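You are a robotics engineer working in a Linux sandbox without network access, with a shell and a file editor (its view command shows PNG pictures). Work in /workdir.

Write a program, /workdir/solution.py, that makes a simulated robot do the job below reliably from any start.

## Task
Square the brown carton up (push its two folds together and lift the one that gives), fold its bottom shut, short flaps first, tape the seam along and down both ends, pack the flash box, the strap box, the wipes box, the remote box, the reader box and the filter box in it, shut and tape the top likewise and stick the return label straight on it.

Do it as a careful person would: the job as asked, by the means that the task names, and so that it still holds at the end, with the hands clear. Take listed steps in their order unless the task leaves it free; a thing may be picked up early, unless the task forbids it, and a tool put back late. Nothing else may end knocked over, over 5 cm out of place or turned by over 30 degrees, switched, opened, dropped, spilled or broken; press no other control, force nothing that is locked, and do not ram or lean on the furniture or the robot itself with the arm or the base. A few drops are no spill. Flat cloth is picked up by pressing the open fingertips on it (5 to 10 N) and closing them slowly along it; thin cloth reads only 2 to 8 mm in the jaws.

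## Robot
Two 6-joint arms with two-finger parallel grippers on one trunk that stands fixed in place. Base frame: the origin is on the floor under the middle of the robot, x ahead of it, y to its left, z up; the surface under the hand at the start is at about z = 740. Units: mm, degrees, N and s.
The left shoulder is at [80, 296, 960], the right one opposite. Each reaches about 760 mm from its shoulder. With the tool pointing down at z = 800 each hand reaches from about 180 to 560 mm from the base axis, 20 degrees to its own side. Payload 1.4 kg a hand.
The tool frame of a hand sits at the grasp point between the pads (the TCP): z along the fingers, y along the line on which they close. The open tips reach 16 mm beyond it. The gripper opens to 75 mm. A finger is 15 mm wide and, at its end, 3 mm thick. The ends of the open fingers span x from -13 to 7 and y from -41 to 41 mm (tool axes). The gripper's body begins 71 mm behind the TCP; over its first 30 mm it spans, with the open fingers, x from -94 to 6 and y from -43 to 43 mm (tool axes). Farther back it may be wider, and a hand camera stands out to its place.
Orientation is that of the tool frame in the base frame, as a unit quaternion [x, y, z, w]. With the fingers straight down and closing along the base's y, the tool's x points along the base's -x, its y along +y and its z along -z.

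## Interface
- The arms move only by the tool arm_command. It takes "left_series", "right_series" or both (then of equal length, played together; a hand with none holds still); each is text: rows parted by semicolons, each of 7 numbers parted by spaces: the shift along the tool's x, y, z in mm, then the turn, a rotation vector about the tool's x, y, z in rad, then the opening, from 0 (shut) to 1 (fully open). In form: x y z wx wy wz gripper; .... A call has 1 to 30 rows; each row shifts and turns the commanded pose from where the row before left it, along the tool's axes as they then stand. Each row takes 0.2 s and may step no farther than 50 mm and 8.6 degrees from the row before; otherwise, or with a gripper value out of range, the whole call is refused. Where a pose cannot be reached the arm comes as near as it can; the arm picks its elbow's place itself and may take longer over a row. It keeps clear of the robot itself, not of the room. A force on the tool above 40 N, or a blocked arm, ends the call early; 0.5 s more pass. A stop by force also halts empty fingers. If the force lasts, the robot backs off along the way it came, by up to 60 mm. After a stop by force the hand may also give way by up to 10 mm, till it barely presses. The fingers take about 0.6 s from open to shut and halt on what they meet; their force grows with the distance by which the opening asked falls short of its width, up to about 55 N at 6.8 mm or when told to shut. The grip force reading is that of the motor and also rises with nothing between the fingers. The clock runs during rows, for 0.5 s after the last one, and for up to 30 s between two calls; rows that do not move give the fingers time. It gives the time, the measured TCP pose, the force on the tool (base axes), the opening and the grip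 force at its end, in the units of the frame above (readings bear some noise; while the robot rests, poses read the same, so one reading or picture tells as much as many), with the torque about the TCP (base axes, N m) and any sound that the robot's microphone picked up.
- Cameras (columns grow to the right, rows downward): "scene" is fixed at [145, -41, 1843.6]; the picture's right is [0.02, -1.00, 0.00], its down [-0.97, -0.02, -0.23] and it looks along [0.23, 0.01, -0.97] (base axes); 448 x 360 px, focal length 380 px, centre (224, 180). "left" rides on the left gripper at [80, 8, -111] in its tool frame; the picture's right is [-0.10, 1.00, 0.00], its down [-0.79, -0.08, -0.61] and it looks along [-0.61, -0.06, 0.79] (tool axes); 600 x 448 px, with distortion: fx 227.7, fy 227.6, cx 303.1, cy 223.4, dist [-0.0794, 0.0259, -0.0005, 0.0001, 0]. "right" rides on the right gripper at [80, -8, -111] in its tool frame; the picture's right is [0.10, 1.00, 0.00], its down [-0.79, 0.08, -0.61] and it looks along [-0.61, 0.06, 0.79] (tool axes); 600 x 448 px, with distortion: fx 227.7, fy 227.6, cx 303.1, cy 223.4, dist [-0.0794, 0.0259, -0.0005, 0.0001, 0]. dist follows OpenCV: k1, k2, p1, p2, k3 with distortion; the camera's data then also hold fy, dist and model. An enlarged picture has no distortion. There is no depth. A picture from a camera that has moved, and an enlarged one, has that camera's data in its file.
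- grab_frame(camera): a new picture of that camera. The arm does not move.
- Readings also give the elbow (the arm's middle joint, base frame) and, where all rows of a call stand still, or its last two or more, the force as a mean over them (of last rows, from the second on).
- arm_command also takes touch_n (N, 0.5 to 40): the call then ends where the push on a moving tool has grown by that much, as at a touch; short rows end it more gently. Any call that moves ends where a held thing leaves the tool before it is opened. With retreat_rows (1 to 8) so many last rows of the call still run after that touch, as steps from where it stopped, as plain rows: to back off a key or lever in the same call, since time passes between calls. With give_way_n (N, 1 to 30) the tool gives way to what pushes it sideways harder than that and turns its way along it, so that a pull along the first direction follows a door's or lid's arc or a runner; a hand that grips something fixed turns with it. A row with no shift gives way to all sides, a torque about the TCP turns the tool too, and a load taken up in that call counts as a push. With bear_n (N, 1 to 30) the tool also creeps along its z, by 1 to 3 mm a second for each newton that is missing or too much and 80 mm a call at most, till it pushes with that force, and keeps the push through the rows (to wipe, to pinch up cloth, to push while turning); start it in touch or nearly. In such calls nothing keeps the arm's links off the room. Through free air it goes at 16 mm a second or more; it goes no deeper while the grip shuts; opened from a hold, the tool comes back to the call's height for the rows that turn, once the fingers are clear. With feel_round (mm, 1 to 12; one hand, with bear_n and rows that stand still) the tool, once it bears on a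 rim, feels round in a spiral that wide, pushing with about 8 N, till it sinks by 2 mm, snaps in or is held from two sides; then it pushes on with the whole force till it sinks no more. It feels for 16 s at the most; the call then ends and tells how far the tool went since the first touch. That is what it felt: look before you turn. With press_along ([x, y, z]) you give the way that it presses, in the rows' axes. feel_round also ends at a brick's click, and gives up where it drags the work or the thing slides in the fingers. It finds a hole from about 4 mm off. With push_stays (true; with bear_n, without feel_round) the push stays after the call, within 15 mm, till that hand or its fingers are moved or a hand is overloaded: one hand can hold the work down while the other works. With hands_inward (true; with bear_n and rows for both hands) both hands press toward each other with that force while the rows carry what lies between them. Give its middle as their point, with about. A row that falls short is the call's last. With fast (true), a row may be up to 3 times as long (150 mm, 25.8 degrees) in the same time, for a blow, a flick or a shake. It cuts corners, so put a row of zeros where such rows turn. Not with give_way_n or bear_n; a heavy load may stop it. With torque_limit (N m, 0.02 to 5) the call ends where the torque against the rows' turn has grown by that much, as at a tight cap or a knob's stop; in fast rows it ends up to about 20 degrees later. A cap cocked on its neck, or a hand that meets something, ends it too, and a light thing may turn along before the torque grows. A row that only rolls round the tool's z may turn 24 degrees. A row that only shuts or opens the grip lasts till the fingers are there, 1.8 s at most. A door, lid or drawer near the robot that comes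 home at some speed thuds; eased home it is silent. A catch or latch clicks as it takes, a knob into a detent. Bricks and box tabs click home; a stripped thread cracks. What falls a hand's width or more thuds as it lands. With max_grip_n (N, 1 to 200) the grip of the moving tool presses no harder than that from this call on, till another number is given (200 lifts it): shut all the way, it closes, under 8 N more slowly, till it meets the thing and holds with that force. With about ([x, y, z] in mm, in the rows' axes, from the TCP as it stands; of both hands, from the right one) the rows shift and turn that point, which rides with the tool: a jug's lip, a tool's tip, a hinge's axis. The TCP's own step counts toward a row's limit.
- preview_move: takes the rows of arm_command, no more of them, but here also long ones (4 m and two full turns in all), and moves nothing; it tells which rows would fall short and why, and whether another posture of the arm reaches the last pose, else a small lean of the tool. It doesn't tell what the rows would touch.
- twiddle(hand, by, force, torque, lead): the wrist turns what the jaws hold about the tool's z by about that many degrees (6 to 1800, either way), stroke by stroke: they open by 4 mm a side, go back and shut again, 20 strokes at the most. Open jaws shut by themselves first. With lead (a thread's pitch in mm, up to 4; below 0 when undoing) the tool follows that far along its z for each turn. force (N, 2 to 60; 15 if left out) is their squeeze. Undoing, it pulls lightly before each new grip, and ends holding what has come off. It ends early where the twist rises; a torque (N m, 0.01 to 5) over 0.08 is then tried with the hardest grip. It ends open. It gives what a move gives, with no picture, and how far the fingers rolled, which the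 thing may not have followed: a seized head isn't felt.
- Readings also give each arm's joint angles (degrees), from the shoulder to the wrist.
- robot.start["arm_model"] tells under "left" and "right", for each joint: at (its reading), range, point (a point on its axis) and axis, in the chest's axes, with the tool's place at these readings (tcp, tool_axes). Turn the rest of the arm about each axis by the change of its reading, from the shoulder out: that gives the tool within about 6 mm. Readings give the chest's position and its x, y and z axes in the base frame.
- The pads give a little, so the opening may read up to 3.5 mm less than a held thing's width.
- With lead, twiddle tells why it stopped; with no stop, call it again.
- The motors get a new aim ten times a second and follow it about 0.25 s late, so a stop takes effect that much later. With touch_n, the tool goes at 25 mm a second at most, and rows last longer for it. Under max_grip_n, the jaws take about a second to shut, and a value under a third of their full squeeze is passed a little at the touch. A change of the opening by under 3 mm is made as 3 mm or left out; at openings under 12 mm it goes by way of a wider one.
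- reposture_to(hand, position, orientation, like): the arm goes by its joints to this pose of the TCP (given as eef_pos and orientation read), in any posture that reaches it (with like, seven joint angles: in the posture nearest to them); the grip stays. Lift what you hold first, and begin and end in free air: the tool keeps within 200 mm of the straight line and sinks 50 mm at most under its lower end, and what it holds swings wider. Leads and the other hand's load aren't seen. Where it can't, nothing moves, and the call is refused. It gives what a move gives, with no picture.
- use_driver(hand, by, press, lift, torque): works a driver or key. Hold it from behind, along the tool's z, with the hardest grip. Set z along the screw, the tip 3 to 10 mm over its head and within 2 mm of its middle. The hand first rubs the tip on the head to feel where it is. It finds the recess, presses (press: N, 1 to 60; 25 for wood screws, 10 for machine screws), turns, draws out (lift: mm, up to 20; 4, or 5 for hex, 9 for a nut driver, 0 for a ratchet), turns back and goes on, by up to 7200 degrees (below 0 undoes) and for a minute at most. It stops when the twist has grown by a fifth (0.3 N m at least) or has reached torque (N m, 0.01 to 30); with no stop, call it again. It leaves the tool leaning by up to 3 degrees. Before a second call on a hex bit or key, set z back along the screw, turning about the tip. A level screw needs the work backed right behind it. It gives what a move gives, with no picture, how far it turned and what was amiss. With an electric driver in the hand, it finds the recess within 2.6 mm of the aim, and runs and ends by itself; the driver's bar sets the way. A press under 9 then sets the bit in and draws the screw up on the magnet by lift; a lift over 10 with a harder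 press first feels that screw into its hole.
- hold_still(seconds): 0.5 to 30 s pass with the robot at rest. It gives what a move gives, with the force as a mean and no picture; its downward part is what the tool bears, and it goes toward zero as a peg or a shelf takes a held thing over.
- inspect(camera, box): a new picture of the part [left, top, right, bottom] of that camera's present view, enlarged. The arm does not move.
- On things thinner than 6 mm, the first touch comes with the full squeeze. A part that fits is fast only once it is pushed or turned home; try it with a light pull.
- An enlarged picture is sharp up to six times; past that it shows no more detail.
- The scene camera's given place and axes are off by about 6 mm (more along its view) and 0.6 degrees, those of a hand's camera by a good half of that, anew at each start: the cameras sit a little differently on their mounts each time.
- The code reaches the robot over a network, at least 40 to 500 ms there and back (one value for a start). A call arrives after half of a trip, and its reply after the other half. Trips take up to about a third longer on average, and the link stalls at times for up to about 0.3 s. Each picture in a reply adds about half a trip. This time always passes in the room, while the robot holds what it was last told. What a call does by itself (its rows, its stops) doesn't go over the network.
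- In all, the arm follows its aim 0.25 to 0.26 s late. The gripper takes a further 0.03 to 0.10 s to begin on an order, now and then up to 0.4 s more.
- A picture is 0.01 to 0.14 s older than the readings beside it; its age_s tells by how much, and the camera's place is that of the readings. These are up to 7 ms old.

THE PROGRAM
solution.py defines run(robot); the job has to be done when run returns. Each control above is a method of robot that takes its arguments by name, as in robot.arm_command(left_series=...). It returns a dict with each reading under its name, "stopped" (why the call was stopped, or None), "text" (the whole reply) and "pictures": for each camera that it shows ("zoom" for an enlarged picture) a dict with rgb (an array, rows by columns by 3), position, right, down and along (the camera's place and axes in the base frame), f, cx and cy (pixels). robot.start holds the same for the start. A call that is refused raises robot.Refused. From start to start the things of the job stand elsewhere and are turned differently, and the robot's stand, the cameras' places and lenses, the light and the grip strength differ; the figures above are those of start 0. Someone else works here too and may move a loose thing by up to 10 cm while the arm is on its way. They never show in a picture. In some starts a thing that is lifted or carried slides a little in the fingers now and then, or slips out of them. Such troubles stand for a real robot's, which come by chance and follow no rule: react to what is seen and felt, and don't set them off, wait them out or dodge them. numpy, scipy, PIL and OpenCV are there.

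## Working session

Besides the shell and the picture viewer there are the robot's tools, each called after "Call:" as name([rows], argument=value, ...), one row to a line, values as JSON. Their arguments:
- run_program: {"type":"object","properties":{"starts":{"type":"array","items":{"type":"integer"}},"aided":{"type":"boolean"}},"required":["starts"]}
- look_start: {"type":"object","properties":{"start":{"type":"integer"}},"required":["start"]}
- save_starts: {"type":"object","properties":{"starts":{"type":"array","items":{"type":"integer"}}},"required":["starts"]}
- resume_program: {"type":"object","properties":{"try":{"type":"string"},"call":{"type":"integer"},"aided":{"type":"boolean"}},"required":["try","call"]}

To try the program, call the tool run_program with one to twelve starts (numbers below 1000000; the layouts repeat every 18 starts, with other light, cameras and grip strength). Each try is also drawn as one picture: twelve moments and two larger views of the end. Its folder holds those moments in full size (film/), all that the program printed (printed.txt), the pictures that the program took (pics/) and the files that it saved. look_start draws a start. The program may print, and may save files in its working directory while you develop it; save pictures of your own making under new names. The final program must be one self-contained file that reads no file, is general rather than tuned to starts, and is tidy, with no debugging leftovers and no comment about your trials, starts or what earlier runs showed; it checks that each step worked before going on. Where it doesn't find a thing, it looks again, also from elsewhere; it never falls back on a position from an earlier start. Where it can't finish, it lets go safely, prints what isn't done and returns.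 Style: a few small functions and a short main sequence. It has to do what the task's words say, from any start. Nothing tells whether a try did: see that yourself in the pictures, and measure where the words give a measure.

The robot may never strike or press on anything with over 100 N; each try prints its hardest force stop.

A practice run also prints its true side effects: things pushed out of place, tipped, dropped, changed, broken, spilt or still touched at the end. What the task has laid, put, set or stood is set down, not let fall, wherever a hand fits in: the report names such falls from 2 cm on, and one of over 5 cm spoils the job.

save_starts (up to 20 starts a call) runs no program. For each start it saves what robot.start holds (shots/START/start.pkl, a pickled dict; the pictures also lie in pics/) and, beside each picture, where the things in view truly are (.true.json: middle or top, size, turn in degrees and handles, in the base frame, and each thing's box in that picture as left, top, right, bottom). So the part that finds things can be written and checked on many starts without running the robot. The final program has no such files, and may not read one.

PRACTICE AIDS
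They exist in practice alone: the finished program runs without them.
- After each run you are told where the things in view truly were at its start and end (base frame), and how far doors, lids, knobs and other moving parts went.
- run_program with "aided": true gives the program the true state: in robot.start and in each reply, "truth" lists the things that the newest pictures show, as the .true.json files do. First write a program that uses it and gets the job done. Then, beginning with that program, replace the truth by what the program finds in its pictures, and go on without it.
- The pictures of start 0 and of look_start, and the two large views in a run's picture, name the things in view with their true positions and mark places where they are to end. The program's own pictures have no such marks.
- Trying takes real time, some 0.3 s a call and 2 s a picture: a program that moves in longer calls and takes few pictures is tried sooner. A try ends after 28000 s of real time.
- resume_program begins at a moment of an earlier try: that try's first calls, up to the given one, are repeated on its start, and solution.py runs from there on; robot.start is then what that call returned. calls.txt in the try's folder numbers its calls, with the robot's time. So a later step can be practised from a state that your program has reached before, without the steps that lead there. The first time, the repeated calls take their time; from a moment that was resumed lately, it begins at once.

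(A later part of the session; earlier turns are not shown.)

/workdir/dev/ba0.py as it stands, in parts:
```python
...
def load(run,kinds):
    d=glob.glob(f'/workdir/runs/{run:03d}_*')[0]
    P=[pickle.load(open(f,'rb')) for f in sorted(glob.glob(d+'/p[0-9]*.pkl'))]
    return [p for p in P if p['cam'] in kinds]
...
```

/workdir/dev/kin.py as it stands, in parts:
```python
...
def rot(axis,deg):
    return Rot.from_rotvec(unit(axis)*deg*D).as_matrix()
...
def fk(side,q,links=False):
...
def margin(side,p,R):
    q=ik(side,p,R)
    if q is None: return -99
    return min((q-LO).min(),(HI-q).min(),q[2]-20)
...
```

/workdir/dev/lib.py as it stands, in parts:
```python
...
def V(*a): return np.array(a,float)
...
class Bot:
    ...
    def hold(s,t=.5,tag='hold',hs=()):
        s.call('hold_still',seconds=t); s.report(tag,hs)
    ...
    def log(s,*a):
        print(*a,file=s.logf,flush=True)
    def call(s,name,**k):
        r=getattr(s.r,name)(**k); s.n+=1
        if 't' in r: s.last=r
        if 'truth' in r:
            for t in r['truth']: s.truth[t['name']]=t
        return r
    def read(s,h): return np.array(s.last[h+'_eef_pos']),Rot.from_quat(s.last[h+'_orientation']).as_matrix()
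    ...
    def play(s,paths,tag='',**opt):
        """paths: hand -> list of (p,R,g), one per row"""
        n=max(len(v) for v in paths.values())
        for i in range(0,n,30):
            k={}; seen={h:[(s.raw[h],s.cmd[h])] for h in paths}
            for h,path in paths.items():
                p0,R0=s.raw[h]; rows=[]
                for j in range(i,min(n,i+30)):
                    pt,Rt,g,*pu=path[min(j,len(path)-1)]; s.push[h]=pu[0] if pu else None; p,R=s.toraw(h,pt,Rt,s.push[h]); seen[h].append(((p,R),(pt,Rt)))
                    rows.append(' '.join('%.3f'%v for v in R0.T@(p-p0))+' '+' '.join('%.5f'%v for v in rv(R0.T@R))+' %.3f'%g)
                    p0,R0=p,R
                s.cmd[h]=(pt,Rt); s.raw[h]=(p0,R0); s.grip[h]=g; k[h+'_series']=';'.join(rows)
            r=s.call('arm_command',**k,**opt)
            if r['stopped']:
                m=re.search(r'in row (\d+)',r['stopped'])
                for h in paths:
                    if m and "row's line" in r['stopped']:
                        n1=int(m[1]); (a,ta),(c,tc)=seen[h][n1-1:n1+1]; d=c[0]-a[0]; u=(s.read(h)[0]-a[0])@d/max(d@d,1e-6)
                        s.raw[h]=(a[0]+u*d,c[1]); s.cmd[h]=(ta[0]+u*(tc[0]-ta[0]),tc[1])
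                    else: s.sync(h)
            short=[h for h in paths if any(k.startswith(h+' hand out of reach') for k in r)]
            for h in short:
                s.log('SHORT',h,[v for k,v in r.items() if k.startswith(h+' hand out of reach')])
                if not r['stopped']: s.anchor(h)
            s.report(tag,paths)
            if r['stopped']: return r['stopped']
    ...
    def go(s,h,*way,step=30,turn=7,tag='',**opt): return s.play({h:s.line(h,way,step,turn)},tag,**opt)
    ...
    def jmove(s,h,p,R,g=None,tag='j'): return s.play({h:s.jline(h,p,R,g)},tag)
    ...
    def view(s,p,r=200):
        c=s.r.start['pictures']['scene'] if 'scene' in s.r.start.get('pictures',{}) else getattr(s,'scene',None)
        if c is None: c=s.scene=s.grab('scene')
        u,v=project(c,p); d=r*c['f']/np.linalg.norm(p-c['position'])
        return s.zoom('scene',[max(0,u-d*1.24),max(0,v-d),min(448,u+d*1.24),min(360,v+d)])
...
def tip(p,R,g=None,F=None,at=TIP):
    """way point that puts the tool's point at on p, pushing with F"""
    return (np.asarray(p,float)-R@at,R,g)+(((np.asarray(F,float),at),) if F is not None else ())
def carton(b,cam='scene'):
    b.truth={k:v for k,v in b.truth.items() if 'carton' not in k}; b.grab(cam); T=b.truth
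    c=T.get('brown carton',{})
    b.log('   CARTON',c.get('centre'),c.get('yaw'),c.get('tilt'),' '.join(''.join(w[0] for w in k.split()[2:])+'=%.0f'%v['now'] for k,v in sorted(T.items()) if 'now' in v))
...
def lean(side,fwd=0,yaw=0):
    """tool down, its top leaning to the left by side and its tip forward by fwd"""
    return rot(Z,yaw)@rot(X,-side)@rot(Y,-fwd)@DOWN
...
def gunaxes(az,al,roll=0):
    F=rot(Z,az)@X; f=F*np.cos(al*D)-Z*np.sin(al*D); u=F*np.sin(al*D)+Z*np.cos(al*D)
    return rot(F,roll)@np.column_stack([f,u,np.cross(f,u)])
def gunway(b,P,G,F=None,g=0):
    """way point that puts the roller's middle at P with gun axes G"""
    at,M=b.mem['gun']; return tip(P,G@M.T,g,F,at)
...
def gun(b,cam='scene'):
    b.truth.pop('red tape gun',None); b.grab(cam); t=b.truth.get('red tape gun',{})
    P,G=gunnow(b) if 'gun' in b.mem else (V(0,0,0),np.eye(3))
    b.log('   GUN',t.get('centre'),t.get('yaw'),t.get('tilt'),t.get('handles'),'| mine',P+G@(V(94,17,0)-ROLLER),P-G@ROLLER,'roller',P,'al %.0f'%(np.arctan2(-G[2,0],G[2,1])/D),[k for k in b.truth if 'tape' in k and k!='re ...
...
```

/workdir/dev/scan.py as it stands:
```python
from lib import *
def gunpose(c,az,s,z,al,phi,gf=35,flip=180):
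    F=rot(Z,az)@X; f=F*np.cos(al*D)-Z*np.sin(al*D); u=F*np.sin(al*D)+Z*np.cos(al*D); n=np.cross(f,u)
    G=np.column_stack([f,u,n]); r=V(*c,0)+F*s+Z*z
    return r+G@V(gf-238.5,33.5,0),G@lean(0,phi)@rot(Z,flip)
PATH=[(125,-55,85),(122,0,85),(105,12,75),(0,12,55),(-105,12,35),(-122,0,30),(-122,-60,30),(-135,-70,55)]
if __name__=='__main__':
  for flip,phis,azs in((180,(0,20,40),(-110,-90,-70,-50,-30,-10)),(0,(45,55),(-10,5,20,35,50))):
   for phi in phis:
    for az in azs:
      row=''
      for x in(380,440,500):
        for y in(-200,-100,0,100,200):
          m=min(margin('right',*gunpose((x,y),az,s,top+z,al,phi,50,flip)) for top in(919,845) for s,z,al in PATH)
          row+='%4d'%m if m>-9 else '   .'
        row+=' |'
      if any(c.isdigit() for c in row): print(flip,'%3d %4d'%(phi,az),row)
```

Call:
resume_program(try="028_start0", call=26)

```text
start 0: the program ran to its end; ended at 71 s after 12 calls; force stops 0; side effects: rt gun is still touched; picture: runs/030_start0/film.png
truly, at the start (base frame, mm): brown carton middle [400.0, 5.0, 742.0], turned -90.0 degrees; flash box middle [530.0, 314.0, 764.0], turned -90.0 degrees; brown carton inside top [355.0, 5.0, 818.0], turned -90.0 degrees; strap box middle [530.0, 224.0, 760.0], turned -90.0 degrees; wipes box middle [325.0, 314.0, 758.0], turned -90.0 degrees; remote box middle [317.0, 224.0, 757.0], turned -90.0 degrees; reader box middle [420.0, 224.0, 755.0], turned -90.0 degrees; filter box middle [425.0, 314.0, 754.0], turned -90.0 degrees; return label middle [474.0, -510.0, 815.0], turned -90.0 degrees; brown carton front bottom flap middle [311.0, 5.0, 742.0], turned to 0.0 degrees (shut 90.0, open 0.0); brown carton left bottom flap middle [315.0, 40.0, 748.0], turned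 to 0.0 degrees (shut 90.0, open 0.0); brown carton back bottom flap middle [311.0, -145.0, 751.0], turned to 0.0 degrees (shut 90.0, open 0.0); brown carton left wall middle [400.0, 40.0, 748.0], turned to 2.0 degrees (shut 90.0, open 0.0); brown carton back wall middle [400.0, -145.0, 751.0], turned to 178.0 degrees (shut 90.0, open 0.0); loan tray middle [425.0, 270.0, 746.0], turned -90.0 degrees; brown carton front top flap middle [489.0, 5.0, 742.0], turned to 0.0 degrees (shut 90.0, open 0.0)
truly, at the end (base frame, mm): flash box middle [530.0, 314.0, 764.0], turned -90.0 degrees; brown carton inside top [355.0, 5.0, 818.0], turned -90.0 degrees; strap box middle [530.0, 224.0, 760.0], turned -90.0 degrees; wipes box middle [325.0, 314.0, 758.0], turned -90.0 degrees; remote box middle [317.0, 224.0, 757.0], turned -90.0 degrees; reader box middle [420.0, 224.0, 755.0], turned -90.0 degrees; filter box middle [425.0, 314.0, 754.0], turned -90.0 degrees; return label middle [474.0, -510.0, 815.0], turned -90.0 degrees; red tape gun middle [413.0, -11.0, 988.0], turned 49.0 degrees; brown carton left top flap middle [485.0, 40.0, 748.0], turned to 0.0 degrees (shut 90.0, open 0.0); brown carton left wall middle [400.0, 40.0, 748.0], turned to 2.0 degrees (shut 90.0, open 0.0); brown carton front top flap middle [489.0, 5.0, 742.0], turned to 0.0 degrees (shut 90.0, open 0.0); brown carton back wall middle [400.0, -145.0, 751.0], turned to 178.0 degrees (shut 90.0, open 0.0); brown carton back bottom flap middle [311.0, -145.0, 751.0], turned to 0.0 degrees (shut 90.0, open 0.0); brown carton front bottom flap middle [311.0, 5.0, 742.0], turned to 0.0 degrees (shut 90.0, open 0.0); brown carton left bottom flap middle [315.0, 40.0, 748.0], turned to 0.0 degrees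 (shut 90.0, open 0.0)
truly, parts that move: brown carton front bottom flap turns from 90 (shut) to 0 (open) degrees: 0 at the start, 0 to 0 on the way, 0 at the end; brown carton left bottom flap turns from 90 (shut) to 0 (open) degrees: 0 at the start, 0 to 0 on the way, 0 at the end; brown carton back bottom flap turns from 90 (shut) to 0 (open) degrees: 0 at the start, 0 to 0 on the way, 0 at the end; brown carton left wall turns from 90 (shut) to 0 (open) degrees: 2 at the start, 2 to 2 on the way, 2 at the end; brown carton back wall turns from 90 (shut) to 0 (open) degrees: 178 at the start, 178 to 178 on the way, 178 at the end; brown carton front top flap turns from 90 (shut) to 0 (open) degrees: 0 at the start, 0 to 0 on the way, 0 at the end; brown carton right wall turns from 90 (shut) to 0 (open) degrees: 2 at the start, 2 to 2 on the way, 2 at the end; brown carton right bottom flap turns from 90 (shut) to 0 (open) degrees: -0 at the start, -0 to -0 on the way, -0 at the end
```

```bash
cd /workdir; W=200 tools/l 40 | head -8; tools/pm.py -k leftz -c 3 -s 1.1
```

```text
/workdir/runs/030_start0
resumed from /workdir/runs/028_start0/state.pk 26
#27 t=45.1 j r tip[358.7 -39.2 1010.3] e[-1.8 -1.4 2.6] r[-0.6 1.6 -0.4] F[0.6 -0.3 -4.6] w21.8 q[13 38 81 80 14 13] 
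 GUN None None None None | mine [407.3 -12.5 996.8] [344.3 -75.3 1031.6] roller [475. 56.4 878.1] al 32 []
#29 t=50.6 j l tip[511.4 203.6 909.1] e[-0.3 0.4 0.3] r[0.2 -0.1 -0.] F[0.3 -0.2 1.] w75.1 q[-3 44 67 72 36 -86] 
#32 t=59.4 j l tip[471.9 207. 841.8] e[0.5 -0.6 -1.6] r[0. 0.1 -0.1] F[1.3 0.1 -0.2] w75.1 q[-12 40 123 -26 26 57] 
#35 t=68.2 j l tip[486. 78.9 979.4] e[1.1 0.1 -4.4] r[-0.4 0.8 0.2] F[0.7 0.4 -0.9] w75.1 q[17 30 69 65 50 -85] 
#36 t=69.4 j l tip[474.9 70. 996.5] e[0.9 0. -5.] r[-0.2 1. 0.3] F[-2.2 1. -1.8] w75.1 q[19 30 65 71 51 -95] 
/workdir/runs/030_start0 (1593, 396) 3
```

View /workdir/pics/m.png

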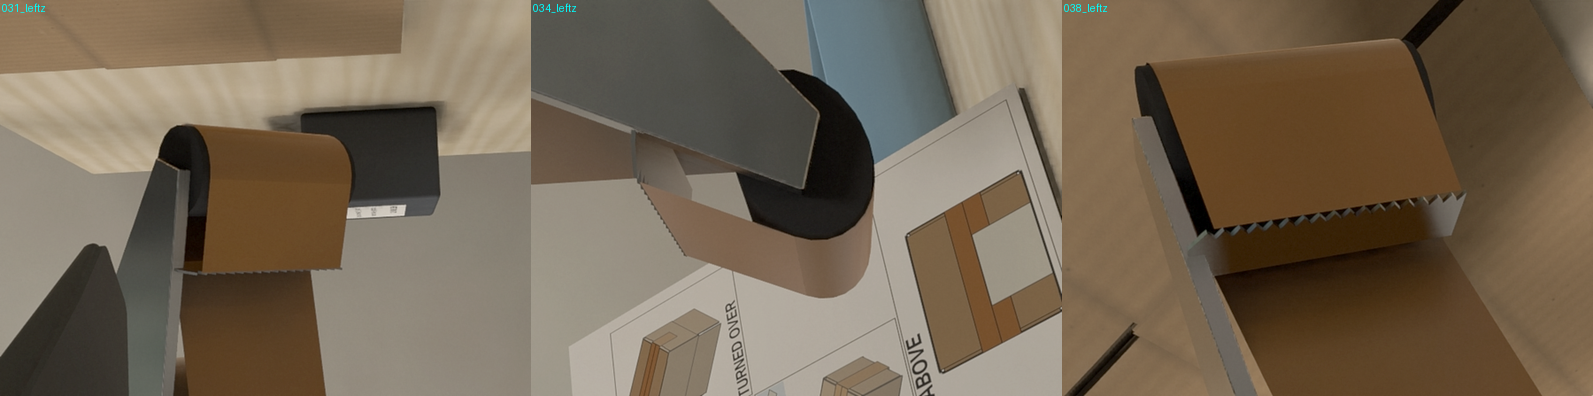

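```bash
cd /workdir; cat > dev/exp.py <<'E'
from calib import *
def run(robot):
    b=Bot(robot); az=12; G=gunaxes(az,62); d=-rot(Z,az)@X
    P=V(505,-125,770)
    b.go('right',gunway(b,P+Z*15,G)); gun(b)
    for F in(6,12,18):
        b.go('right',gunway(b,P,G,(0,0,-F)),step=5); b.hold(1,hs=['right']); gun(b)
        P=P+d*60
        b.go('right',gunway(b,P,G,(0,0,-F)),step=5); gun(b); b.view(V(430,-145,750),120)
    b.go('right',gunway(b,P+Z*60,G),step=10); gun(b); b.view(V(430,-145,750),120)
    b.log(b.last['text'])
E
```

```text
(no output)
```

Call:
resume_program(try="028_start0", call=30, aided=true)

```text
start 0: the program ran to its end; ended at 77 s after 24 calls; force stops 0; side effects: rt carton left top is still touched; rt gun is still touched; picture: runs/031_start0/film.png
truly, at the start (base frame, mm): brown carton middle [400.0, 5.0, 742.0], turned -90.0 degrees; flash box middle [530.0, 314.0, 764.0], turned -90.0 degrees; brown carton inside top [355.0, 5.0, 818.0], turned -90.0 degrees; strap box middle [530.0, 224.0, 760.0], turned -90.0 degrees; wipes box middle [325.0, 314.0, 758.0], turned -90.0 degrees; remote box middle [317.0, 224.0, 757.0], turned -90.0 degrees; reader box middle [420.0, 224.0, 755.0], turned -90.0 degrees; filter box middle [425.0, 314.0, 754.0], turned -90.0 degrees; return label middle [474.0, -510.0, 815.0], turned -90.0 degrees; brown carton front bottom flap middle [311.0, 5.0, 742.0], turned to 0.0 degrees (shut 90.0, open 0.0); brown carton left bottom flap middle [315.0, 40.0, 748.0], turned to 0.0 degrees (shut 90.0, open 0.0); brown carton back bottom flap middle [311.0, -145.0, 751.0], turned to 0.0 degrees (shut 90.0, open 0.0); brown carton left wall middle [400.0, 40.0, 748.0], turned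 to 2.0 degrees (shut 90.0, open 0.0); brown carton back wall middle [400.0, -145.0, 751.0], turned to 178.0 degrees (shut 90.0, open 0.0); loan tray middle [425.0, 270.0, 746.0], turned -90.0 degrees; brown carton front top flap middle [489.0, 5.0, 742.0], turned to 0.0 degrees (shut 90.0, open 0.0)
truly, at the end (base frame, mm): flash box middle [530.0, 314.0, 764.0], turned -90.0 degrees; brown carton inside top [356.0, 5.0, 818.0], turned -90.0 degrees; strap box middle [530.0, 224.0, 760.0], turned -90.0 degrees; wipes box middle [325.0, 314.0, 758.0], turned -90.0 degrees; remote box middle [317.0, 224.0, 757.0], turned -90.0 degrees; reader box middle [420.0, 224.0, 755.0], turned -90.0 degrees; filter box middle [425.0, 314.0, 754.0], turned -90.0 degrees; return label middle [474.0, -510.0, 815.0], turned -90.0 degrees; brown carton left top flap middle [485.0, 40.0, 748.0], turned to 0.4 degrees (shut 90.0, open 0.0); brown carton front top flap middle [489.0, 5.0, 742.0], turned to 0.0 degrees (shut 90.0, open 0.0); brown carton left wall middle [400.0, 40.0, 748.0], turned to 2.0 degrees (shut 90.0, open 0.0); red tape gun middle [302.0, -177.0, 960.0], turned 6.0 degrees; brown carton left bottom flap middle [315.0, 40.0, 748.0], turned to 0.0 degrees (shut 90.0, open 0.0); brown carton front bottom flap middle [311.0, 5.0, 742.0], turned to 0.1 degrees (shut 90.0, open 0.0); brown carton back top flap middle [489.0, -145.0, 751.0], turned to 0.4 degrees (shut 90.0, open 0.0); brown carton back wall middle [400.0, -145.0, 751.0], turned to 178.0 degrees (shut 90.0, open 0.0)
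truly, parts that move: brown carton front bottom flap turns from 90 (shut) to 0 (open) degrees: 0 at the start, 0 to 0.1 on the way, 0.1 at the end; brown carton left bottom flap turns from 90 (shut) to 0 (open) degrees: 0 at the start, 0 to 0 on the way, 0 at the end; brown carton back bottom flap turns from 90 (shut) to 0 (open) degrees: 0 at the start, 0 to 0 on the way, 0 at the end; brown carton left wall turns from 90 (shut) to 0 (open) degrees: 2 at the start, 2 to 2 on the way, 2 at the end; brown carton back wall turns from 90 (shut) to 0 (open) degrees: 178 at the start, 178 to 178 on the way, 178 at the end; brown carton front top flap turns from 90 (shut) to 0 (open) degrees: 0 at the start, 0 to 0.1 on the way, 0 at the end; brown carton right wall turns from 90 (shut) to 0 (open) degrees: 2 at the start, 2 to 2 on the way, 2 at the end; brown carton right bottom flap turns from 90 (shut) to 0 (open) degrees: -0 at the start, -0 to -0 on the way, -0 at the end
```

```bash
cd /workdir; W=200 tools/l 60 | head -22; tools/pm.py -k scenez -c 4 -s .8
```

```text
/workdir/runs/031_start0
resumed from /workdir/runs/028_start0/state.pk 30
#31 t=52.8 r tip[436.5 -129.2 959.9] e[-4. -5.7 -14.2] r[-2.4 3.5 -1.3] F[-2.8 0.7 -2.1] w21.8 q[-2 30 97 51 28 68] 
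 GUN [477.0, -146.0, 914.0] 8.0 89 [[422.0, -155.0, 991.0]] | mine [475.4 -138.4 919.3] [422.1 -146.3 998.1] roller [488.8 -140.3 766.8] al 66 []
#33 t=54.4 r tip[437.3 -128.3 955.6] e[-3.3 -4.9 -3.6] r[-1.7 2.9 -1.5] F[-2.3 -0.4 7.9] w21.8 q[-2 31 98 48 27 68] 
#34 t=56.1 hold r tip[437.6 -128.4 956.2] e[-3. -5. -3.1] r[-1.6 2.8 -1.4] F[-0.9 -0.9 6.2] w21.8 q[-2 31 98 48 27 68] 
 GUN [479.0, -144.0, 913.0] 11.0 90 [[423.0, -154.0, 989.0]] | mine [477.1 -137.2 916.] [422.7 -146. 994.] roller [492.5 -137.1 763.7] al 65 []
#36 t=59.5 r tip[383.8 -139.2 955.2] e[1.6 -3.4 -4.2] r[-1.1 0.4 -0.9] F[1.2 -0.3 4.4] w21.8 q[-4 21 113 46 26 62] 
 GUN [427.0, -152.0, 913.0] 12.0 90 [[367.0, -164.0, 986.0]] | mine [424.9 -147.3 916.6] [367.5 -157.2 992.3] roller [446.6 -145.9 765.1] al 63 []
#40 t=61.6 r tip[383.1 -140.5 952.6] e[1. -4.6 -6.7] r[-1.5 0.7 -1.] F[1.1 -0.4 10.7] w21.8 q[-5 21 114 46 26 62] 
#41 t=63.3 hold r tip[383. -140.3 952.9] e[0.9 -4.5 -6.5] r[-1.4 0.6 -1.] F[1.7 -0.5 9.9] w21.8 q[-5 21 114 46 26 62] 
 GUN [426.0, -152.0, 912.0] 12.0 90 [[367.0, -165.0, 986.0]] | mine [424.1 -148.7 914.2] [366.9 -158.2 990.1] roller [445.2 -147.9 762.6] al 63 []
#43 t=66.7 r tip[325.1 -152.1 954.2] e[1.5 -3.7 -5.1] r[-1.9 0.2 -1.2] F[0.9 0.7 8.4] w21.8 q[-8 12 127 48 27 56] 
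 GUN [368.0, -164.0, 912.0] 11.0 89 [[308.0, -176.0, 985.0]] | mine [366.4 -160.9 915.9] [308.6 -169.6 991.4] roller [388.8 -161.5 764.5] al 63 []
#46 t=68.6 r tip[323.4 -153.4 952.6] e[-0.1 -5. -6.5] r[-2.5 0.5 -1.3] F[0.7 0.2 16.3] w21.8 q[-8 11 127 48 28 56] 
#47 t=70.3 hold r tip[323.3 -153.1 952.7] e[-0.2 -4.7 -6.4] r[-2.5 0.6 -1.3] F[1.8 0.4 15.2] w21.8 q[-8 11 127 48 28 56] 
 GUN [367.0, -165.0, 912.0] 11.0 89 [[307.0, -177.0, 985.0]] | mine [364.3 -162.5 914.2] [307. -170.2 990.3] roller [385.5 -164.6 762.6] al 63 []
#49 t=73.7 r tip[266.8 -165.7 953.3] e[1.9 -4.6 -5.6] r[-3.4 0. -1.1] F[1.9 1.6 11.9] w21.8 q[-13 2 137 55 30 46] 
 GUN [311.0, -178.0, 912.0] 9.0 89 [[249.0, -189.0, 984.0]] | mine [308.2 -175.5 915.3] [250.2 -182.3 990.9] roller [330.8 -180. 764.] al 63 []
#52 t=76.2 r tip[263.9 -159.8 1011.5] e[-0.3 1.4 -7.1] r[-3.9 5.8 -2.] F[2. -2. -3.5] w21.8 q[-11 -5 129 70 30 52] 
 GUN [302.0, -177.0, 960.0] 6.0 88 [[250.0, -184.0, 1039.0]] | mine [301.1 -170.7 969.7] [250.8 -175.8 1050.8] roller [308.5 -176.8 816.9] al 68 []
t: 76.2
/workdir/runs/031_start0 (1432, 288) 4
```

View /workdir/pics/m.png

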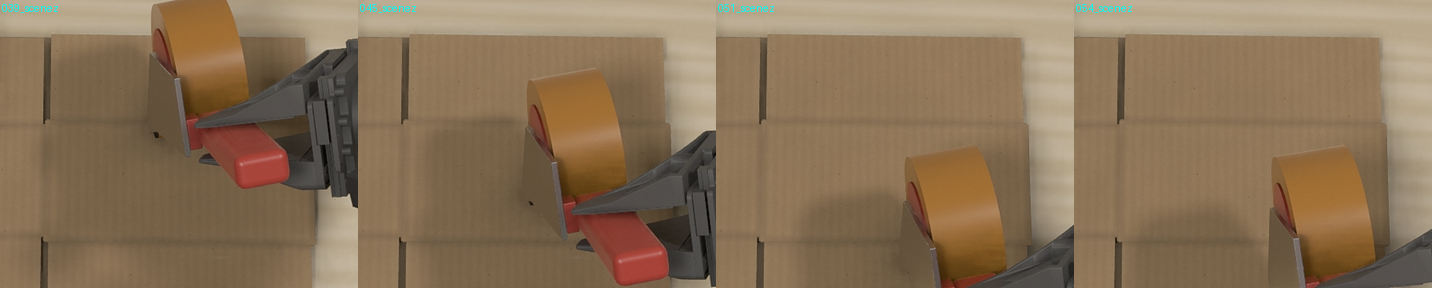

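```bash
cd /workdir; python3 - <<'E'
import pickle
f=open('runs/028_start0/state.pk','rb')
try:
    while 1:
        k,st=pickle.load(f); print(st['n'],k,st['raw']['right'][0].round(1))
except EOFError: pass
E
tail -25 runs/031*/log.txt | cut -c1-400
```

```text
25 (38.6, [170.3, 483.4, 985.5], [376.1, -330.6, 966.1]) [ 395.1 -330.   987.8]
26 (42.4, [170.2, 483.4, 985.5], [388.7, -150.8, 1002.8]) [ 391.2 -149.1 1023.4]
28 (47.2, [473.9, 33.6, 804.0], [388.9, -151.0, 1002.7]) [ 391.2 -149.1 1023.4]
29 (50.0, [476.5, 31.9, 767.5], [386.6, -153.1, 983.4]) [ 391.2 -149.1 1023.4]
30 (51.5, [475.4, 35.6, 763.9], [386.5, -153.0, 983.4]) [ 391.2 -149.1 1023.4]
31 (54.4, [479.7, 29.5, 769.2], [387.0, -155.5, 944.3]) [ 394.1 -149.3  944.5]
33 (56.1, [479.7, 29.8, 768.9], [371.9, -169.3, 948.1]) [ 372.3 -165.6  927.8]
37 (58.8, [479.8, 29.8, 769.0], [322.5, -182.1, 951.3]) [ 323.6 -177.8  928.5]
42 (61.7, [479.8, 29.7, 769.2], [272.2, -192.4, 954.1]) [ 275.1 -189.8  929.7]
47 (65.0, [479.9, 29.7, 769.3], [219.4, -203.8, 957.5]) [ 227.3 -201.6  931.4]
   GUN [367.0, -165.0, 912.0] 11.0 89 [[307.0, -177.0, 985.0]] | mine [ 364.3 -162.5  914.2] [ 307.  -170.2  990.3] roller [ 385.5 -164.6  762.6] al 63 []
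#49 t=73.7  r tip[ 266.8 -165.7  953.3] e[ 1.9 -4.6 -5.6] r[-3.4  0.  -1.1] F[ 1.9  1.6 11.9] w21.8 q[-13   2 137  55  30  46]  
   GUN [311.0, -178.0, 912.0] 9.0 89 [[249.0, -189.0, 984.0]] | mine [ 308.2 -175.5  915.3] [ 250.2 -182.3  990.9] roller [ 330.8 -180.   764. ] al 63 []
#52 t=76.2  r tip[ 263.9 -159.8 1011.5] e[-0.3  1.4 -7.1] r[-3.9  5.8 -2. ] F[ 2.  -2.  -3.5] w21.8 q[-11  -5 129  70  30  52]  
   GUN [302.0, -177.0, 960.0] 6.0 88 [[250.0, -184.0, 1039.0]] | mine [ 301.1 -170.7  969.7] [ 250.8 -175.8 1050.8] roller [ 308.5 -176.8  816.9] al 68 []
t: 76.2
left_eef_pos: [474.9, 34.5, 763.7]
left_orientation: [-0.059, 0.969, -0.211, 0.118]
left_wrist_force: [-0.2, -0.1, 13.5]
left_wrist_torque: [-0.05, 0.01, 0.01]
left_gripper_width: 0.0
left_grip_force: 38.2
left_joint angles: [24.9, 49.5, 0.0, 89.2, 17.1, 75.4, 34.9]
left_elbow: [259.9, 207.1, 1131.9]
right_eef_pos: [263.3, -176.8, 1017.2]
right_orientation: [0.504, 0.7, 0.424, -0.276]
right_wrist_force: [2.0, -2.0, -3.5]
right_wrist_torque: [-0.01, 0.22, 0.02]
right_gripper_width: 21.8
right_grip_force: 55.0
right_joint angles: [-11.4, -4.7, 0.0, 129.1, 70.5, 30.3, 51.6]
right_elbow: [58.0, -299.9, 1223.2]
right joints allow a turn about the tool's z of: [60.0, -190.0]
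chest position: [-0.2, -0.1, 960.0]
chest axes: [[1.0, 0.0, 0.0002], [0.0, 1.0, 0.0], [-0.0002, 0.0, 1.0]]
```

```bash
cd /workdir; python3 - <<'E'
import re
s=open('dev/lib.py').read()
s=s.replace("""            r=s.call('arm_command',**k,**opt)
            if r['stopped']:
""","""            idle={h:s.read(h) for h in s.cmd if h not in paths}
            r=s.call('arm_command',**k,**opt)
            if r['stopped']:
                s.raw.update(idle)
""")
open('dev/lib.py','w').write(s)
E
cat > dev/exp.py <<'E'
from calib import *
def run(robot):
    b=Bot(robot); az=3; G=gunaxes(az,62); d=-X
    L=lean(40,15); b.jmove('left',*tip(V(500,100,790),L,0)[:2],0)
    b.go('left',tip(V(500,100,765),L,0)); b.go('left',tip(V(500,100,754),L,0,(0,0,-10)),step=3)
    P=V(430,47,767); b.log(margin('right',*gunway(b,P,G)[:2]),margin('right',*gunway(b,P+d*120,G)[:2]))
    b.go('right',gunway(b,P+Z*30,G)); gun(b)
    for F in(10,10,10):
        b.go('right',gunway(b,P,G,(0,0,-F)),step=5); gun(b)
        P=P+d*40
        b.go('right',gunway(b,P,G,(0,0,-F)),step=5); gun(b); b.view(V(400,40,750),120)
    b.go('right',gunway(b,P+Z*60,G),step=10); gun(b); b.view(V(400,40,750),120)
E
```

```text
(no output)
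```

Call:
resume_program(try="028_start0", call=26, aided=true)

```text
start 0: the program ran to its end; ended at 67 s after 24 calls; force stops 0; side effects: rt carton left top is still touched; rt gun is still touched; picture: runs/032_start0/film.png
truly, at the start (base frame, mm): brown carton middle [400.0, 5.0, 742.0], turned -90.0 degrees; flash box middle [530.0, 314.0, 764.0], turned -90.0 degrees; brown carton inside top [355.0, 5.0, 818.0], turned -90.0 degrees; strap box middle [530.0, 224.0, 760.0], turned -90.0 degrees; wipes box middle [325.0, 314.0, 758.0], turned -90.0 degrees; remote box middle [317.0, 224.0, 757.0], turned -90.0 degrees; reader box middle [420.0, 224.0, 755.0], turned -90.0 degrees; filter box middle [425.0, 314.0, 754.0], turned -90.0 degrees; return label middle [474.0, -510.0, 815.0], turned -90.0 degrees; brown carton front bottom flap middle [311.0, 5.0, 742.0], turned to 0.0 degrees (shut 90.0, open 0.0); brown carton left bottom flap middle [315.0, 40.0, 748.0], turned to 0.0 degrees (shut 90.0, open 0.0); brown carton back bottom flap middle [311.0, -145.0, 751.0], turned to 0.0 degrees (shut 90.0, open 0.0); brown carton left wall middle [400.0, 40.0, 748.0], turned to 2.0 degrees (shut 90.0, open 0.0); brown carton back wall middle [400.0, -145.0, 751.0], turned to 178.0 degrees (shut 90.0, open 0.0); loan tray middle [425.0, 270.0, 746.0], turned -90.0 degrees; brown carton front top flap middle [489.0, 5.0, 742.0], turned to 0.0 degrees (shut 90.0, open 0.0)
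truly, at the end (base frame, mm): brown carton middle [400.0, 5.0, 742.0], turned -90.0 degrees; flash box middle [530.0, 314.0, 764.0], turned -90.0 degrees; brown carton inside top [355.0, 5.0, 819.0], turned -90.0 degrees; strap box middle [530.0, 224.0, 760.0], turned -90.0 degrees; wipes box middle [325.0, 314.0, 758.0], turned -90.0 degrees; remote box middle [317.0, 224.0, 757.0], turned -90.0 degrees; reader box middle [420.0, 224.0, 755.0], turned -90.0 degrees; filter box middle [425.0, 314.0, 754.0], turned -90.0 degrees; return label middle [474.0, -510.0, 815.0], turned -90.0 degrees; brown carton left top flap middle [485.0, 40.0, 748.0], turned to 0.3 degrees (shut 90.0, open 0.0); red tape gun middle [289.0, 40.0, 974.0], turned 6.0 degrees; brown carton front top flap middle [489.0, 5.0, 742.0], turned to 0.0 degrees (shut 90.0, open 0.0); brown carton left wall middle [400.0, 40.0, 748.0], turned to 2.0 degrees (shut 90.0, open 0.0); loan tray middle [425.0, 270.0, 746.0], turned -90.0 degrees; brown carton left bottom flap middle [315.0, 40.0, 748.0], turned to 0.3 degrees (shut 90.0, open 0.0); brown carton front bottom flap middle [311.0, 5.0, 742.0], turned to 0.0 degrees (shut 90.0, open 0.0)
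truly, parts that move: brown carton front bottom flap turns from 90 (shut) to 0 (open) degrees: 0 at the start, 0 to 0 on the way, 0 at the end; brown carton left bottom flap turns from 90 (shut) to 0 (open) degrees: 0 at the start, 0 to 0.3 on the way, 0.3 at the end; brown carton back bottom flap turns from 90 (shut) to 0 (open) degrees: 0 at the start, 0 to 0 on the way, 0 at the end; brown carton left wall turns from 90 (shut) to 0 (open) degrees: 2 at the start, 2 to 2 on the way, 2 at the end; brown carton back wall turns from 90 (shut) to 0 (open) degrees: 178 at the start, 178 to 178 on the way, 178 at the end; brown carton front top flap turns from 90 (shut) to 0 (open) degrees: 0 at the start, 0 to 0 on the way, 0 at the end; brown carton right wall turns from 90 (shut) to 0 (open) degrees: 2 at the start, 2 to 2 on the way, 2 at the end; brown carton right bottom flap turns from 90 (shut) to 0 (open) degrees: -0 at the start, -0 to -0 on the way, -0 at the end
```

```bash
cd /workdir; W=200 tools/l 60 | head -22; tools/pm.py -k scenez -c 4 -s .8
```

```text
/workdir/runs/032_start0
#27 t=46.3 j l tip[499.1 99.4 791.3] e[-0.8 -0.6 1.4] r[0.1 0.4 -0.2] F[0.9 -0.3 0.1] w0.0 q[11 45 95 14 55 28] 
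#28 t=47.2 l tip[500.7 99.4 768.] e[0.7 -0.6 3.] r[-0. -0.2 -0.2] F[0.3 -0.1 0.3] w0.0 q[11 48 95 10 55 28] 
#29 t=48.8 l tip[492.8 105.8 747.9] e[-6.9 5.3 -5.6] r[2.2 1.7 0.5] F[-1.6 2.2 10.4] w0.0 q[11 50 96 10 57 28] 
-5.466414556744567 -15.09700179281495
CLIPPED right [25.6 8.2 128.5 -16.9 40.8 120.8]
CLIPPED right [30.4 9.3 127.4 -19.3 45.8 127.]
#30 t=50.9 r tip[359.1 57.5 984.6] e[-7.8 -1.6 -2.4] r[-1.2 -8.1 4.5] F[-0.7 0.3 -3.4] w21.8 q[30 11 129 -15 47 118] 
 GUN [406.0, 38.0, 945.0] 6.0 89 [[337.0, 30.0, 1010.0]] | mine [405.1 46.9 952.5] [336.4 40.3 1018.6] roller [449.3 47.6 806.] al 54 []
CLIPPED right [30.4 10.6 128.4 -18.5 46.4 127.4]
CLIPPED right [30.4 11.9 129.3 -17.7 47. 127.8]
CLIPPED right [30.4 13.2 130.3 -16.9 47.5 128.1]
CLIPPED right [30.4 14.5 131.2 -16. 48.1 128.5]
CLIPPED right [30.4 15.9 132.1 -15.2 48.7 128.9]
CLIPPED right [30.4 17.3 133. -14.4 49.3 129.2]
#32 t=53.1 r tip[356.3 55.4 940.7] e[-10.5 -3.3 -15.6] r[-3.8 -7.2 4.6] F[-1.5 -1.1 4.4] w21.8 q[30 16 132 -19 48 116] 
 GUN [404.0, 36.0, 906.0] 3.0 86 [[335.0, 30.0, 971.0]] | mine [401.8 43.3 908.5] [334. 39.9 975.7] roller [444. 37.1 761.5] al 55 []
CLIPPED right [30.8 16.5 134.1 -15. 49.6 129.6]
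CLIPPED right [31.2 15.8 135.2 -15.5 50. 129.9]
CLIPPED right [31.7 15. 136.3 -16.1 50.3 130.3]
CLIPPED right [32.2 14.3 137.4 -16.6 50.7 130.6]
CLIPPED right [32.7 13.5 138.5 -17.2 51. 131.]
/workdir/runs/032_start0 (1432, 288) 4
```

View /workdir/pics/m.png

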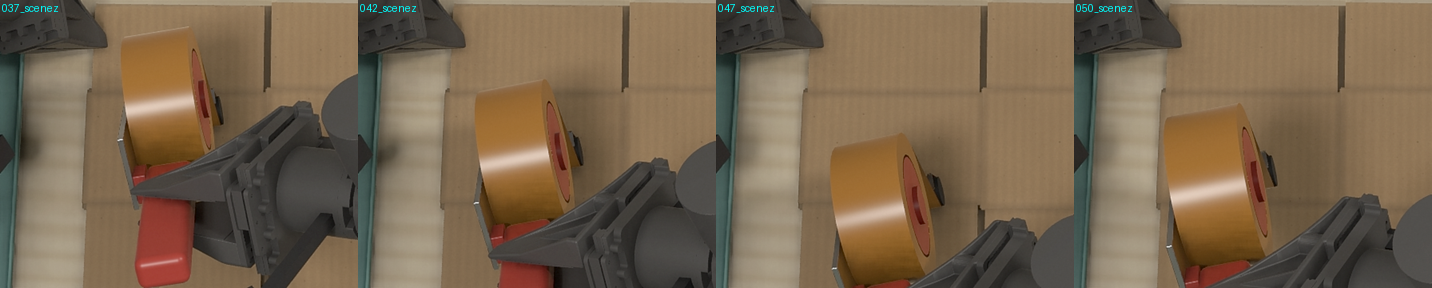

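```bash
cd /workdir; cat > /tmp/s.py <<'E'
import sys; sys.path.insert(0,'/workdir/dev')
from scan import *
for al in (10,90,110,130):
  r=[(int(min(margin('right',*gunpose((x+dx,y),az,0,765,al,30,33,0)) for dx in(-30,30))),az,x,y) for az in range(-60,120,10) for x in(330,400,470) for y in(-200,-145,-80,0)]
  print(al,sorted(r)[::-1][:6])
E
python3 /tmp/s.py
```

```text
10 [(26, 10, 330, -200), (21, 20, 330, -145), (17, 0, 330, -200), (15, 20, 330, -200), (13, 30, 330, -80), (12, 30, 330, -145)]
90 [(28, 0, 400, -145), (28, 0, 330, -145), (28, -10, 400, -200), (28, -10, 330, -200), (25, -10, 470, -200), (24, 10, 330, -80)]
110 [(18, -20, 330, -200), (16, -10, 330, -145), (15, -10, 400, -145), (13, -20, 400, -200), (11, -10, 330, -200), (10, 0, 330, -80)]
130 [(9, -30, 330, -200), (6, -20, 330, -145), (3, -20, 400, -145), (2, -30, 400, -200), (1, -10, 330, -80), (1, -20, 330, -200)]
```

```bash
cd /workdir; cat > dev/exp.py <<'E'
from calib import *
def run(robot):
    b=Bot(robot)
    P=V(400,-145,767)
    for az,al in((0,90),(-10,110),(-20,135)):
        G=gunaxes(az,al); d=-rot(Z,az)@X
        b.go('right',gunway(b,P+Z*30,G)); b.go('right',gunway(b,P,G,(0,0,-10)),step=5); gun(b)
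        b.go('right',gunway(b,P+d*50,G,(0,0,-10)),step=5); gun(b); b.view(P,120)
        b.go('right',gunway(b,P-d*30,G,(0,0,-10)),step=5); gun(b)
        b.go('right',gunway(b,P-d*30+Z*40,G),step=10); gun(b); b.view(P,120)
E
```

```text
(no output)
```

Call:
resume_program(try="032_start0", call=29, aided=true)

```text
start 0: the program crashed; ended at 84 s after 29 calls; force stops 0; side effects: rt carton left top is still touched; rt gun is still touched; picture: runs/033_start0/film.png
truly, at the start (base frame, mm): brown carton middle [400.0, 5.0, 742.0], turned -90.0 degrees; flash box middle [530.0, 314.0, 764.0], turned -90.0 degrees; brown carton inside top [355.0, 5.0, 818.0], turned -90.0 degrees; strap box middle [530.0, 224.0, 760.0], turned -90.0 degrees; wipes box middle [325.0, 314.0, 758.0], turned -90.0 degrees; remote box middle [317.0, 224.0, 757.0], turned -90.0 degrees; reader box middle [420.0, 224.0, 755.0], turned -90.0 degrees; filter box middle [425.0, 314.0, 754.0], turned -90.0 degrees; return label middle [474.0, -510.0, 815.0], turned -90.0 degrees; brown carton front bottom flap middle [311.0, 5.0, 742.0], turned to 0.0 degrees (shut 90.0, open 0.0); brown carton left bottom flap middle [315.0, 40.0, 748.0], turned to 0.0 degrees (shut 90.0, open 0.0); brown carton back bottom flap middle [311.0, -145.0, 751.0], turned to 0.0 degrees (shut 90.0, open 0.0); brown carton left wall middle [400.0, 40.0, 748.0], turned to 2.0 degrees (shut 90.0, open 0.0); brown carton back wall middle [400.0, -145.0, 751.0], turned to 178.0 degrees (shut 90.0, open 0.0); loan tray middle [425.0, 270.0, 746.0], turned -90.0 degrees; brown carton front top flap middle [489.0, 5.0, 742.0], turned to 0.0 degrees (shut 90.0, open 0.0)
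truly, at the end (base frame, mm): flash box middle [530.0, 314.0, 764.0], turned -90.0 degrees; brown carton inside top [355.0, 5.0, 818.0], turned -90.0 degrees; strap box middle [530.0, 224.0, 760.0], turned -90.0 degrees; wipes box middle [325.0, 314.0, 758.0], turned -90.0 degrees; remote box middle [317.0, 224.0, 757.0], turned -90.0 degrees; reader box middle [420.0, 224.0, 755.0], turned -90.0 degrees; filter box middle [425.0, 314.0, 754.0], turned -90.0 degrees; return label middle [474.0, -510.0, 815.0], turned -90.0 degrees; brown carton left top flap middle [485.0, 40.0, 748.0], turned to 0.3 degrees (shut 90.0, open 0.0); red tape gun middle [495.0, -185.0, 841.0], turned 155.0 degrees; brown carton front top flap middle [489.0, 5.0, 742.0], turned to 0.0 degrees (shut 90.0, open 0.0); brown carton left wall middle [400.0, 40.0, 748.0], turned to 2.0 degrees (shut 90.0, open 0.0); brown carton back top flap middle [489.0, -145.0, 750.0], turned to 0.5 degrees (shut 90.0, open 0.0); loan tray middle [425.0, 270.0, 746.0], turned -90.0 degrees; brown carton left bottom flap middle [315.0, 40.0, 748.0], turned to 0.0 degrees (shut 90.0, open 0.0); brown carton back wall middle [400.0, -145.0, 751.0], turned to 178.0 degrees (shut 90.0, open 0.0)
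truly, parts that move: brown carton front bottom flap turns from 90 (shut) to 0 (open) degrees: 0 at the start, 0 to 0 on the way, 0 at the end; brown carton left bottom flap turns from 90 (shut) to 0 (open) degrees: 0 at the start, 0 to 0 on the way, 0 at the end; brown carton back bottom flap turns from 90 (shut) to 0 (open) degrees: 0 at the start, 0 to 0 on the way, 0 at the end; brown carton left wall turns from 90 (shut) to 0 (open) degrees: 2 at the start, 2 to 2 on the way, 2 at the end; brown carton back wall turns from 90 (shut) to 0 (open) degrees: 178 at the start, 178 to 178 on the way, 178 at the end; brown carton front top flap turns from 90 (shut) to 0 (open) degrees: 0 at the start, 0 to 0 on the way, 0 at the end; brown carton right wall turns from 90 (shut) to 0 (open) degrees: 2 at the start, 2 to 2 on the way, 2 at the end; brown carton right bottom flap turns from 90 (shut) to 0 (open) degrees: -0 at the start, -0 to -0 on the way, -0 at the end
Traceback (most recent call last):
  File "solution.py", line 3, in run
    def run(robot): exp.run(robot)
                    ~~~~~~~^^^^^^^
  File "/workdir/dev/exp.py", line 9, in run
    b.go('right',gunway(b,P-d*30,G,(0,0,-10)),step=5); gun(b)
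    ~~~~^^^^^^^^^^^^^^^^^^^^^^^^^^^^^^^^^^^^^^^^^^^^^
  File "/workdir/dev/lib.py", line 112, in go
    def go(s,h,*way,step=30,turn=7,tag='',**opt): return s.play({h:s.line(h,way,step,turn)},tag,**opt)
                                                         ~~~~~~^^^^^^^^^^^^^^^^^^^^^^^^^^^^^^^^^^^^^^^
  File "/workdir/dev/lib.py", line 82, in play
    pt,Rt,g,*pu=path[min(j,len(path)-1)]; s.push[h]=pu[0] if pu else None; p,R=s.toraw(h,pt,Rt,s.push[h]); seen[h].append(((p,R),(pt,Rt)))
                                                                               ~~~~~~~^^^^^^^^^^^^^^^^^^^
  File "/workdir/dev/lib.py", line 59, in toraw
    raise RuntimeError(f'OUT OF REACH {h} {p}')
RuntimeError: OUT OF REACH right [ 584.4 -210.5  889.4]
```

```bash
cd /workdir; W=200 tools/l 160 | grep -v CLIP| cut -c1-170; tools/pm.py -k scenez -c 3 -s .8
```

```text
/workdir/runs/033_start0
resumed from /workdir/runs/032_start0/state.pk 29
#30 t=50.9 r tip[433.5 -129.5 997.2] e[-0.4 0.1 3.2] r[0.6 0.2 -0.3] F[1. -1.4 -3.9] w21.8 q[-3 26 96 62 28 90] 
#31 t=52.8 r tip[433.8 -132. 963.6] e[-0.1 -2. 0.1] r[-1.7 -0.3 -0.] F[-0.8 -1.1 7.6] w21.8 q[-3 28 99 56 30 90] 
 GUN [449.0, -156.0, 907.0] -34.0 89 [[430.0, -155.0, 1000.0]] | mine [450.7 -148.9 911.7] [433.2 -146. 1005.6] roller [400.9 -153.2 767.1] al 90 []
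#33 t=55.8 r tip[392.5 -130.3 966.3] e[7.9 -0.4 2.6] r[-0.7 -4.7 0.5] F[1.7 -1.1 6.1] w21.8 q[-3 19 113 49 29 88] 
 GUN [412.0, -152.0, 910.0] 6.0 91 [[386.0, -153.0, 1002.0]] | mine [413.4 -146. 915.7] [388.9 -145. 1008.] roller [374.9 -148.2 767.6] al 85 []
#37 t=60.6 r tip[458.5 -130.4 961.] e[-5. -0.6 -2.8] r[-0.4 2.9 -0.7] F[-2.7 -0.7 5.5] w21.8 q[-2 34 91 60 29 91] 
 GUN [470.0, -153.0, 904.0] 165.0 91 [[457.0, -154.0, 998.0]] | mine [472.3 -146.3 908.] [460.1 -145.4 1002.7] roller [414.6 -146.8 766.2] al 93 []
#39 t=62.4 r tip[465.7 -130. 1003.7] e[1.8 -0.4 -0.3] r[0.5 0.4 -0.4] F[2.1 -0.5 -5.3] w21.8 q[-2 32 85 66 28 91] 
 GUN [480.0, -152.0, 943.0] 84.0 91 [[462.0, -154.0, 1037.0]] | mine [481.9 -144.9 951.1] [465.4 -145.6 1045.2] roller [430.5 -143.3 806.9] al 90 []
#42 t=64.7 r tip[499.6 -145.3 973.] e[-0.7 1.9 2.6] r[0.3 -0.3 0.2] F[-1.8 1.2 -3.6] w21.8 q[-4 41 77 71 27 105] 
#43 t=66.6 r tip[501.3 -148.3 942.4] e[0.7 -0.9 2.4] r[-1.6 -2. 0.4] F[0.5 -1.8 6.9] w21.8 q[-5 43 81 64 29 105] 
 GUN [495.0, -171.0, 884.0] 170.0 90 [[507.0, -173.0, 978.0]] | mine [498.5 -164.5 887.8] [511. -164.6 982.5] roller [407.3 -151.6 765.6] al 108 []
#45 t=69.6 r tip[457.2 -140.7 944.4] e[5.7 -2.2 4.] r[-0. -2.5 -0.] F[2.8 -0.3 6.6] w21.8 q[-4 33 98 55 27 106] 
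 GUN [451.0, -162.0, 884.0] 164.0 92 [[462.0, -167.0, 979.0]] | mine [454.7 -155.4 889.4] [466.5 -158.2 984.1] roller [364.5 -138.6 766.8] al 108 []
#48 t=74.1 r tip[526.5 -150.7 936.4] e[-3.1 1.8 -3.9] r[-0.6 0.9 0.2] F[-1.1 1. 4.7] w21.8 q[-5 51 68 72 28 105] 
 GUN [517.0, -170.0, 879.0] 169.0 90 [[533.0, -174.0, 972.0]] | mine [520.8 -166. 881.7] [538.3 -167.7 975.6] roller [423.5 -150.8 764.5] al 111 []
#50 t=75.9 r tip[530.1 -151.9 978.1] e[0.2 0.5 -2.4] r[0.3 0.1 -0.1] F[-1.7 1.1 -4.5] w21.8 q[-5 49 62 80 27 105] 
 GUN [522.0, -172.0, 917.0] 168.0 91 [[537.0, -176.0, 1010.0]] | mine [525.1 -166.2 923.1] [541.2 -169.5 1017.2] roller [429.5 -148.6 804.9] al 110 []
#53 t=78.2 r tip[570.3 -189. 911.3] e[11. -2.4 -0.4] r[-1.3 -6.9 0.2] F[-2.8 1.1 -3.2] w21.8 q[-9 67 47 86 22 114] 
#54 t=80.3 r tip[562.4 -189.2 892.1] e[3.6 -2.4 10.5] r[-1.9 -4.7 1.1] F[1.3 -1.1 7.7] w21.8 q[-9 68 48 87 24 113] 
 GUN [533.0, -201.0, 840.0] 160.0 91 [[578.0, -218.0, 922.0]] | mine [537.7 -197.1 841.3] [582.5 -212.1 924.3] roller [413.1 -154.9 763.] al 130 []
#56 t=83.5 r tip[523.4 -173.4 895.7] e[11.1 -4.1 13.5] r[0.6 -6.3 -0.] F[3.2 -1.5 7.9] w21.8 q[-8 55 75 69 20 115] 
 GUN [495.0, -185.0, 841.0] 155.0 94 [[537.0, -206.0, 924.0]] | mine [500. -178.6 843.9] [542.2 -198.1 927.4] roller [378.5 -130.7 764.1] al 129 []
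/workdir/runs/033_start0 (1074, 576) 5
```

View /workdir/pics/m.png

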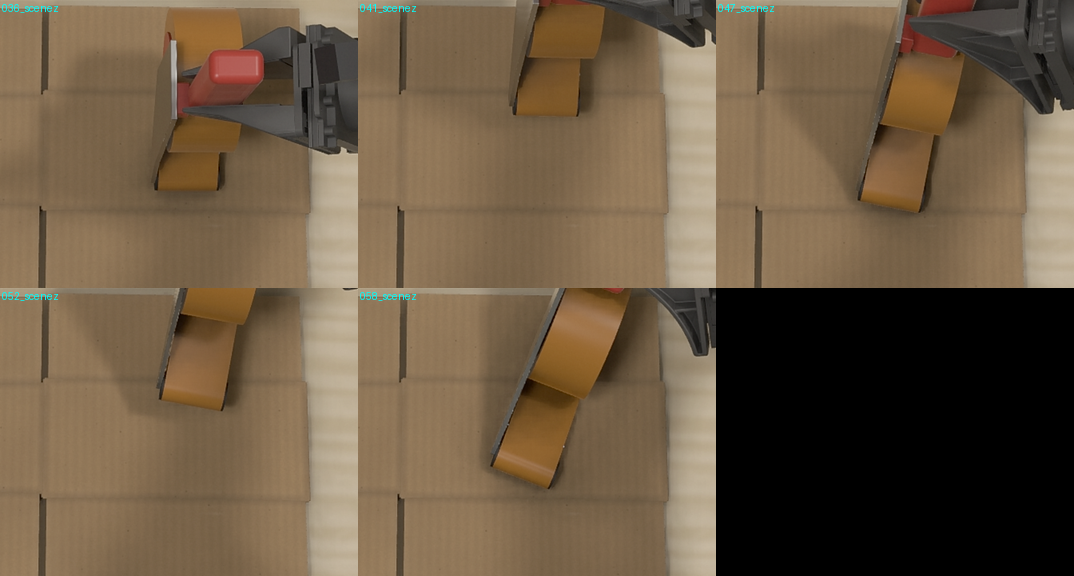

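```bash
cd /workdir; cat >> dev/lib.py <<'E'
def parts(b):
    carton(b); b.log('     ',' '.join(''.join(w[0] for w in k.split()[2:])+str(V(*v['centre'])) for k,v in b.truth.items() if k.endswith('wall')))
E
cat > dev/exp.py <<'E'
from calib import *
def tool(tilt,bend,yaw=0): return rot(Z,yaw)@lean(0,90-tilt-bend)@rot(Z,-90)
def run(robot):
    b=Bot(robot)
    b.jmove('left',*fk('left',V(-20,-5,110,70,90,0)),0)
    b.go('right',(V(430,-120,998),tool(78,0)),step=10); parts(b)
    b.go('right',(V(440,-80,998),tool(80,0)),step=10); parts(b)
    b.go('right',(V(440,-80,978),tool(80,0)),step=5); parts(b); b.view(V(400,0,900),260)
E
```

```text
(no output)
```

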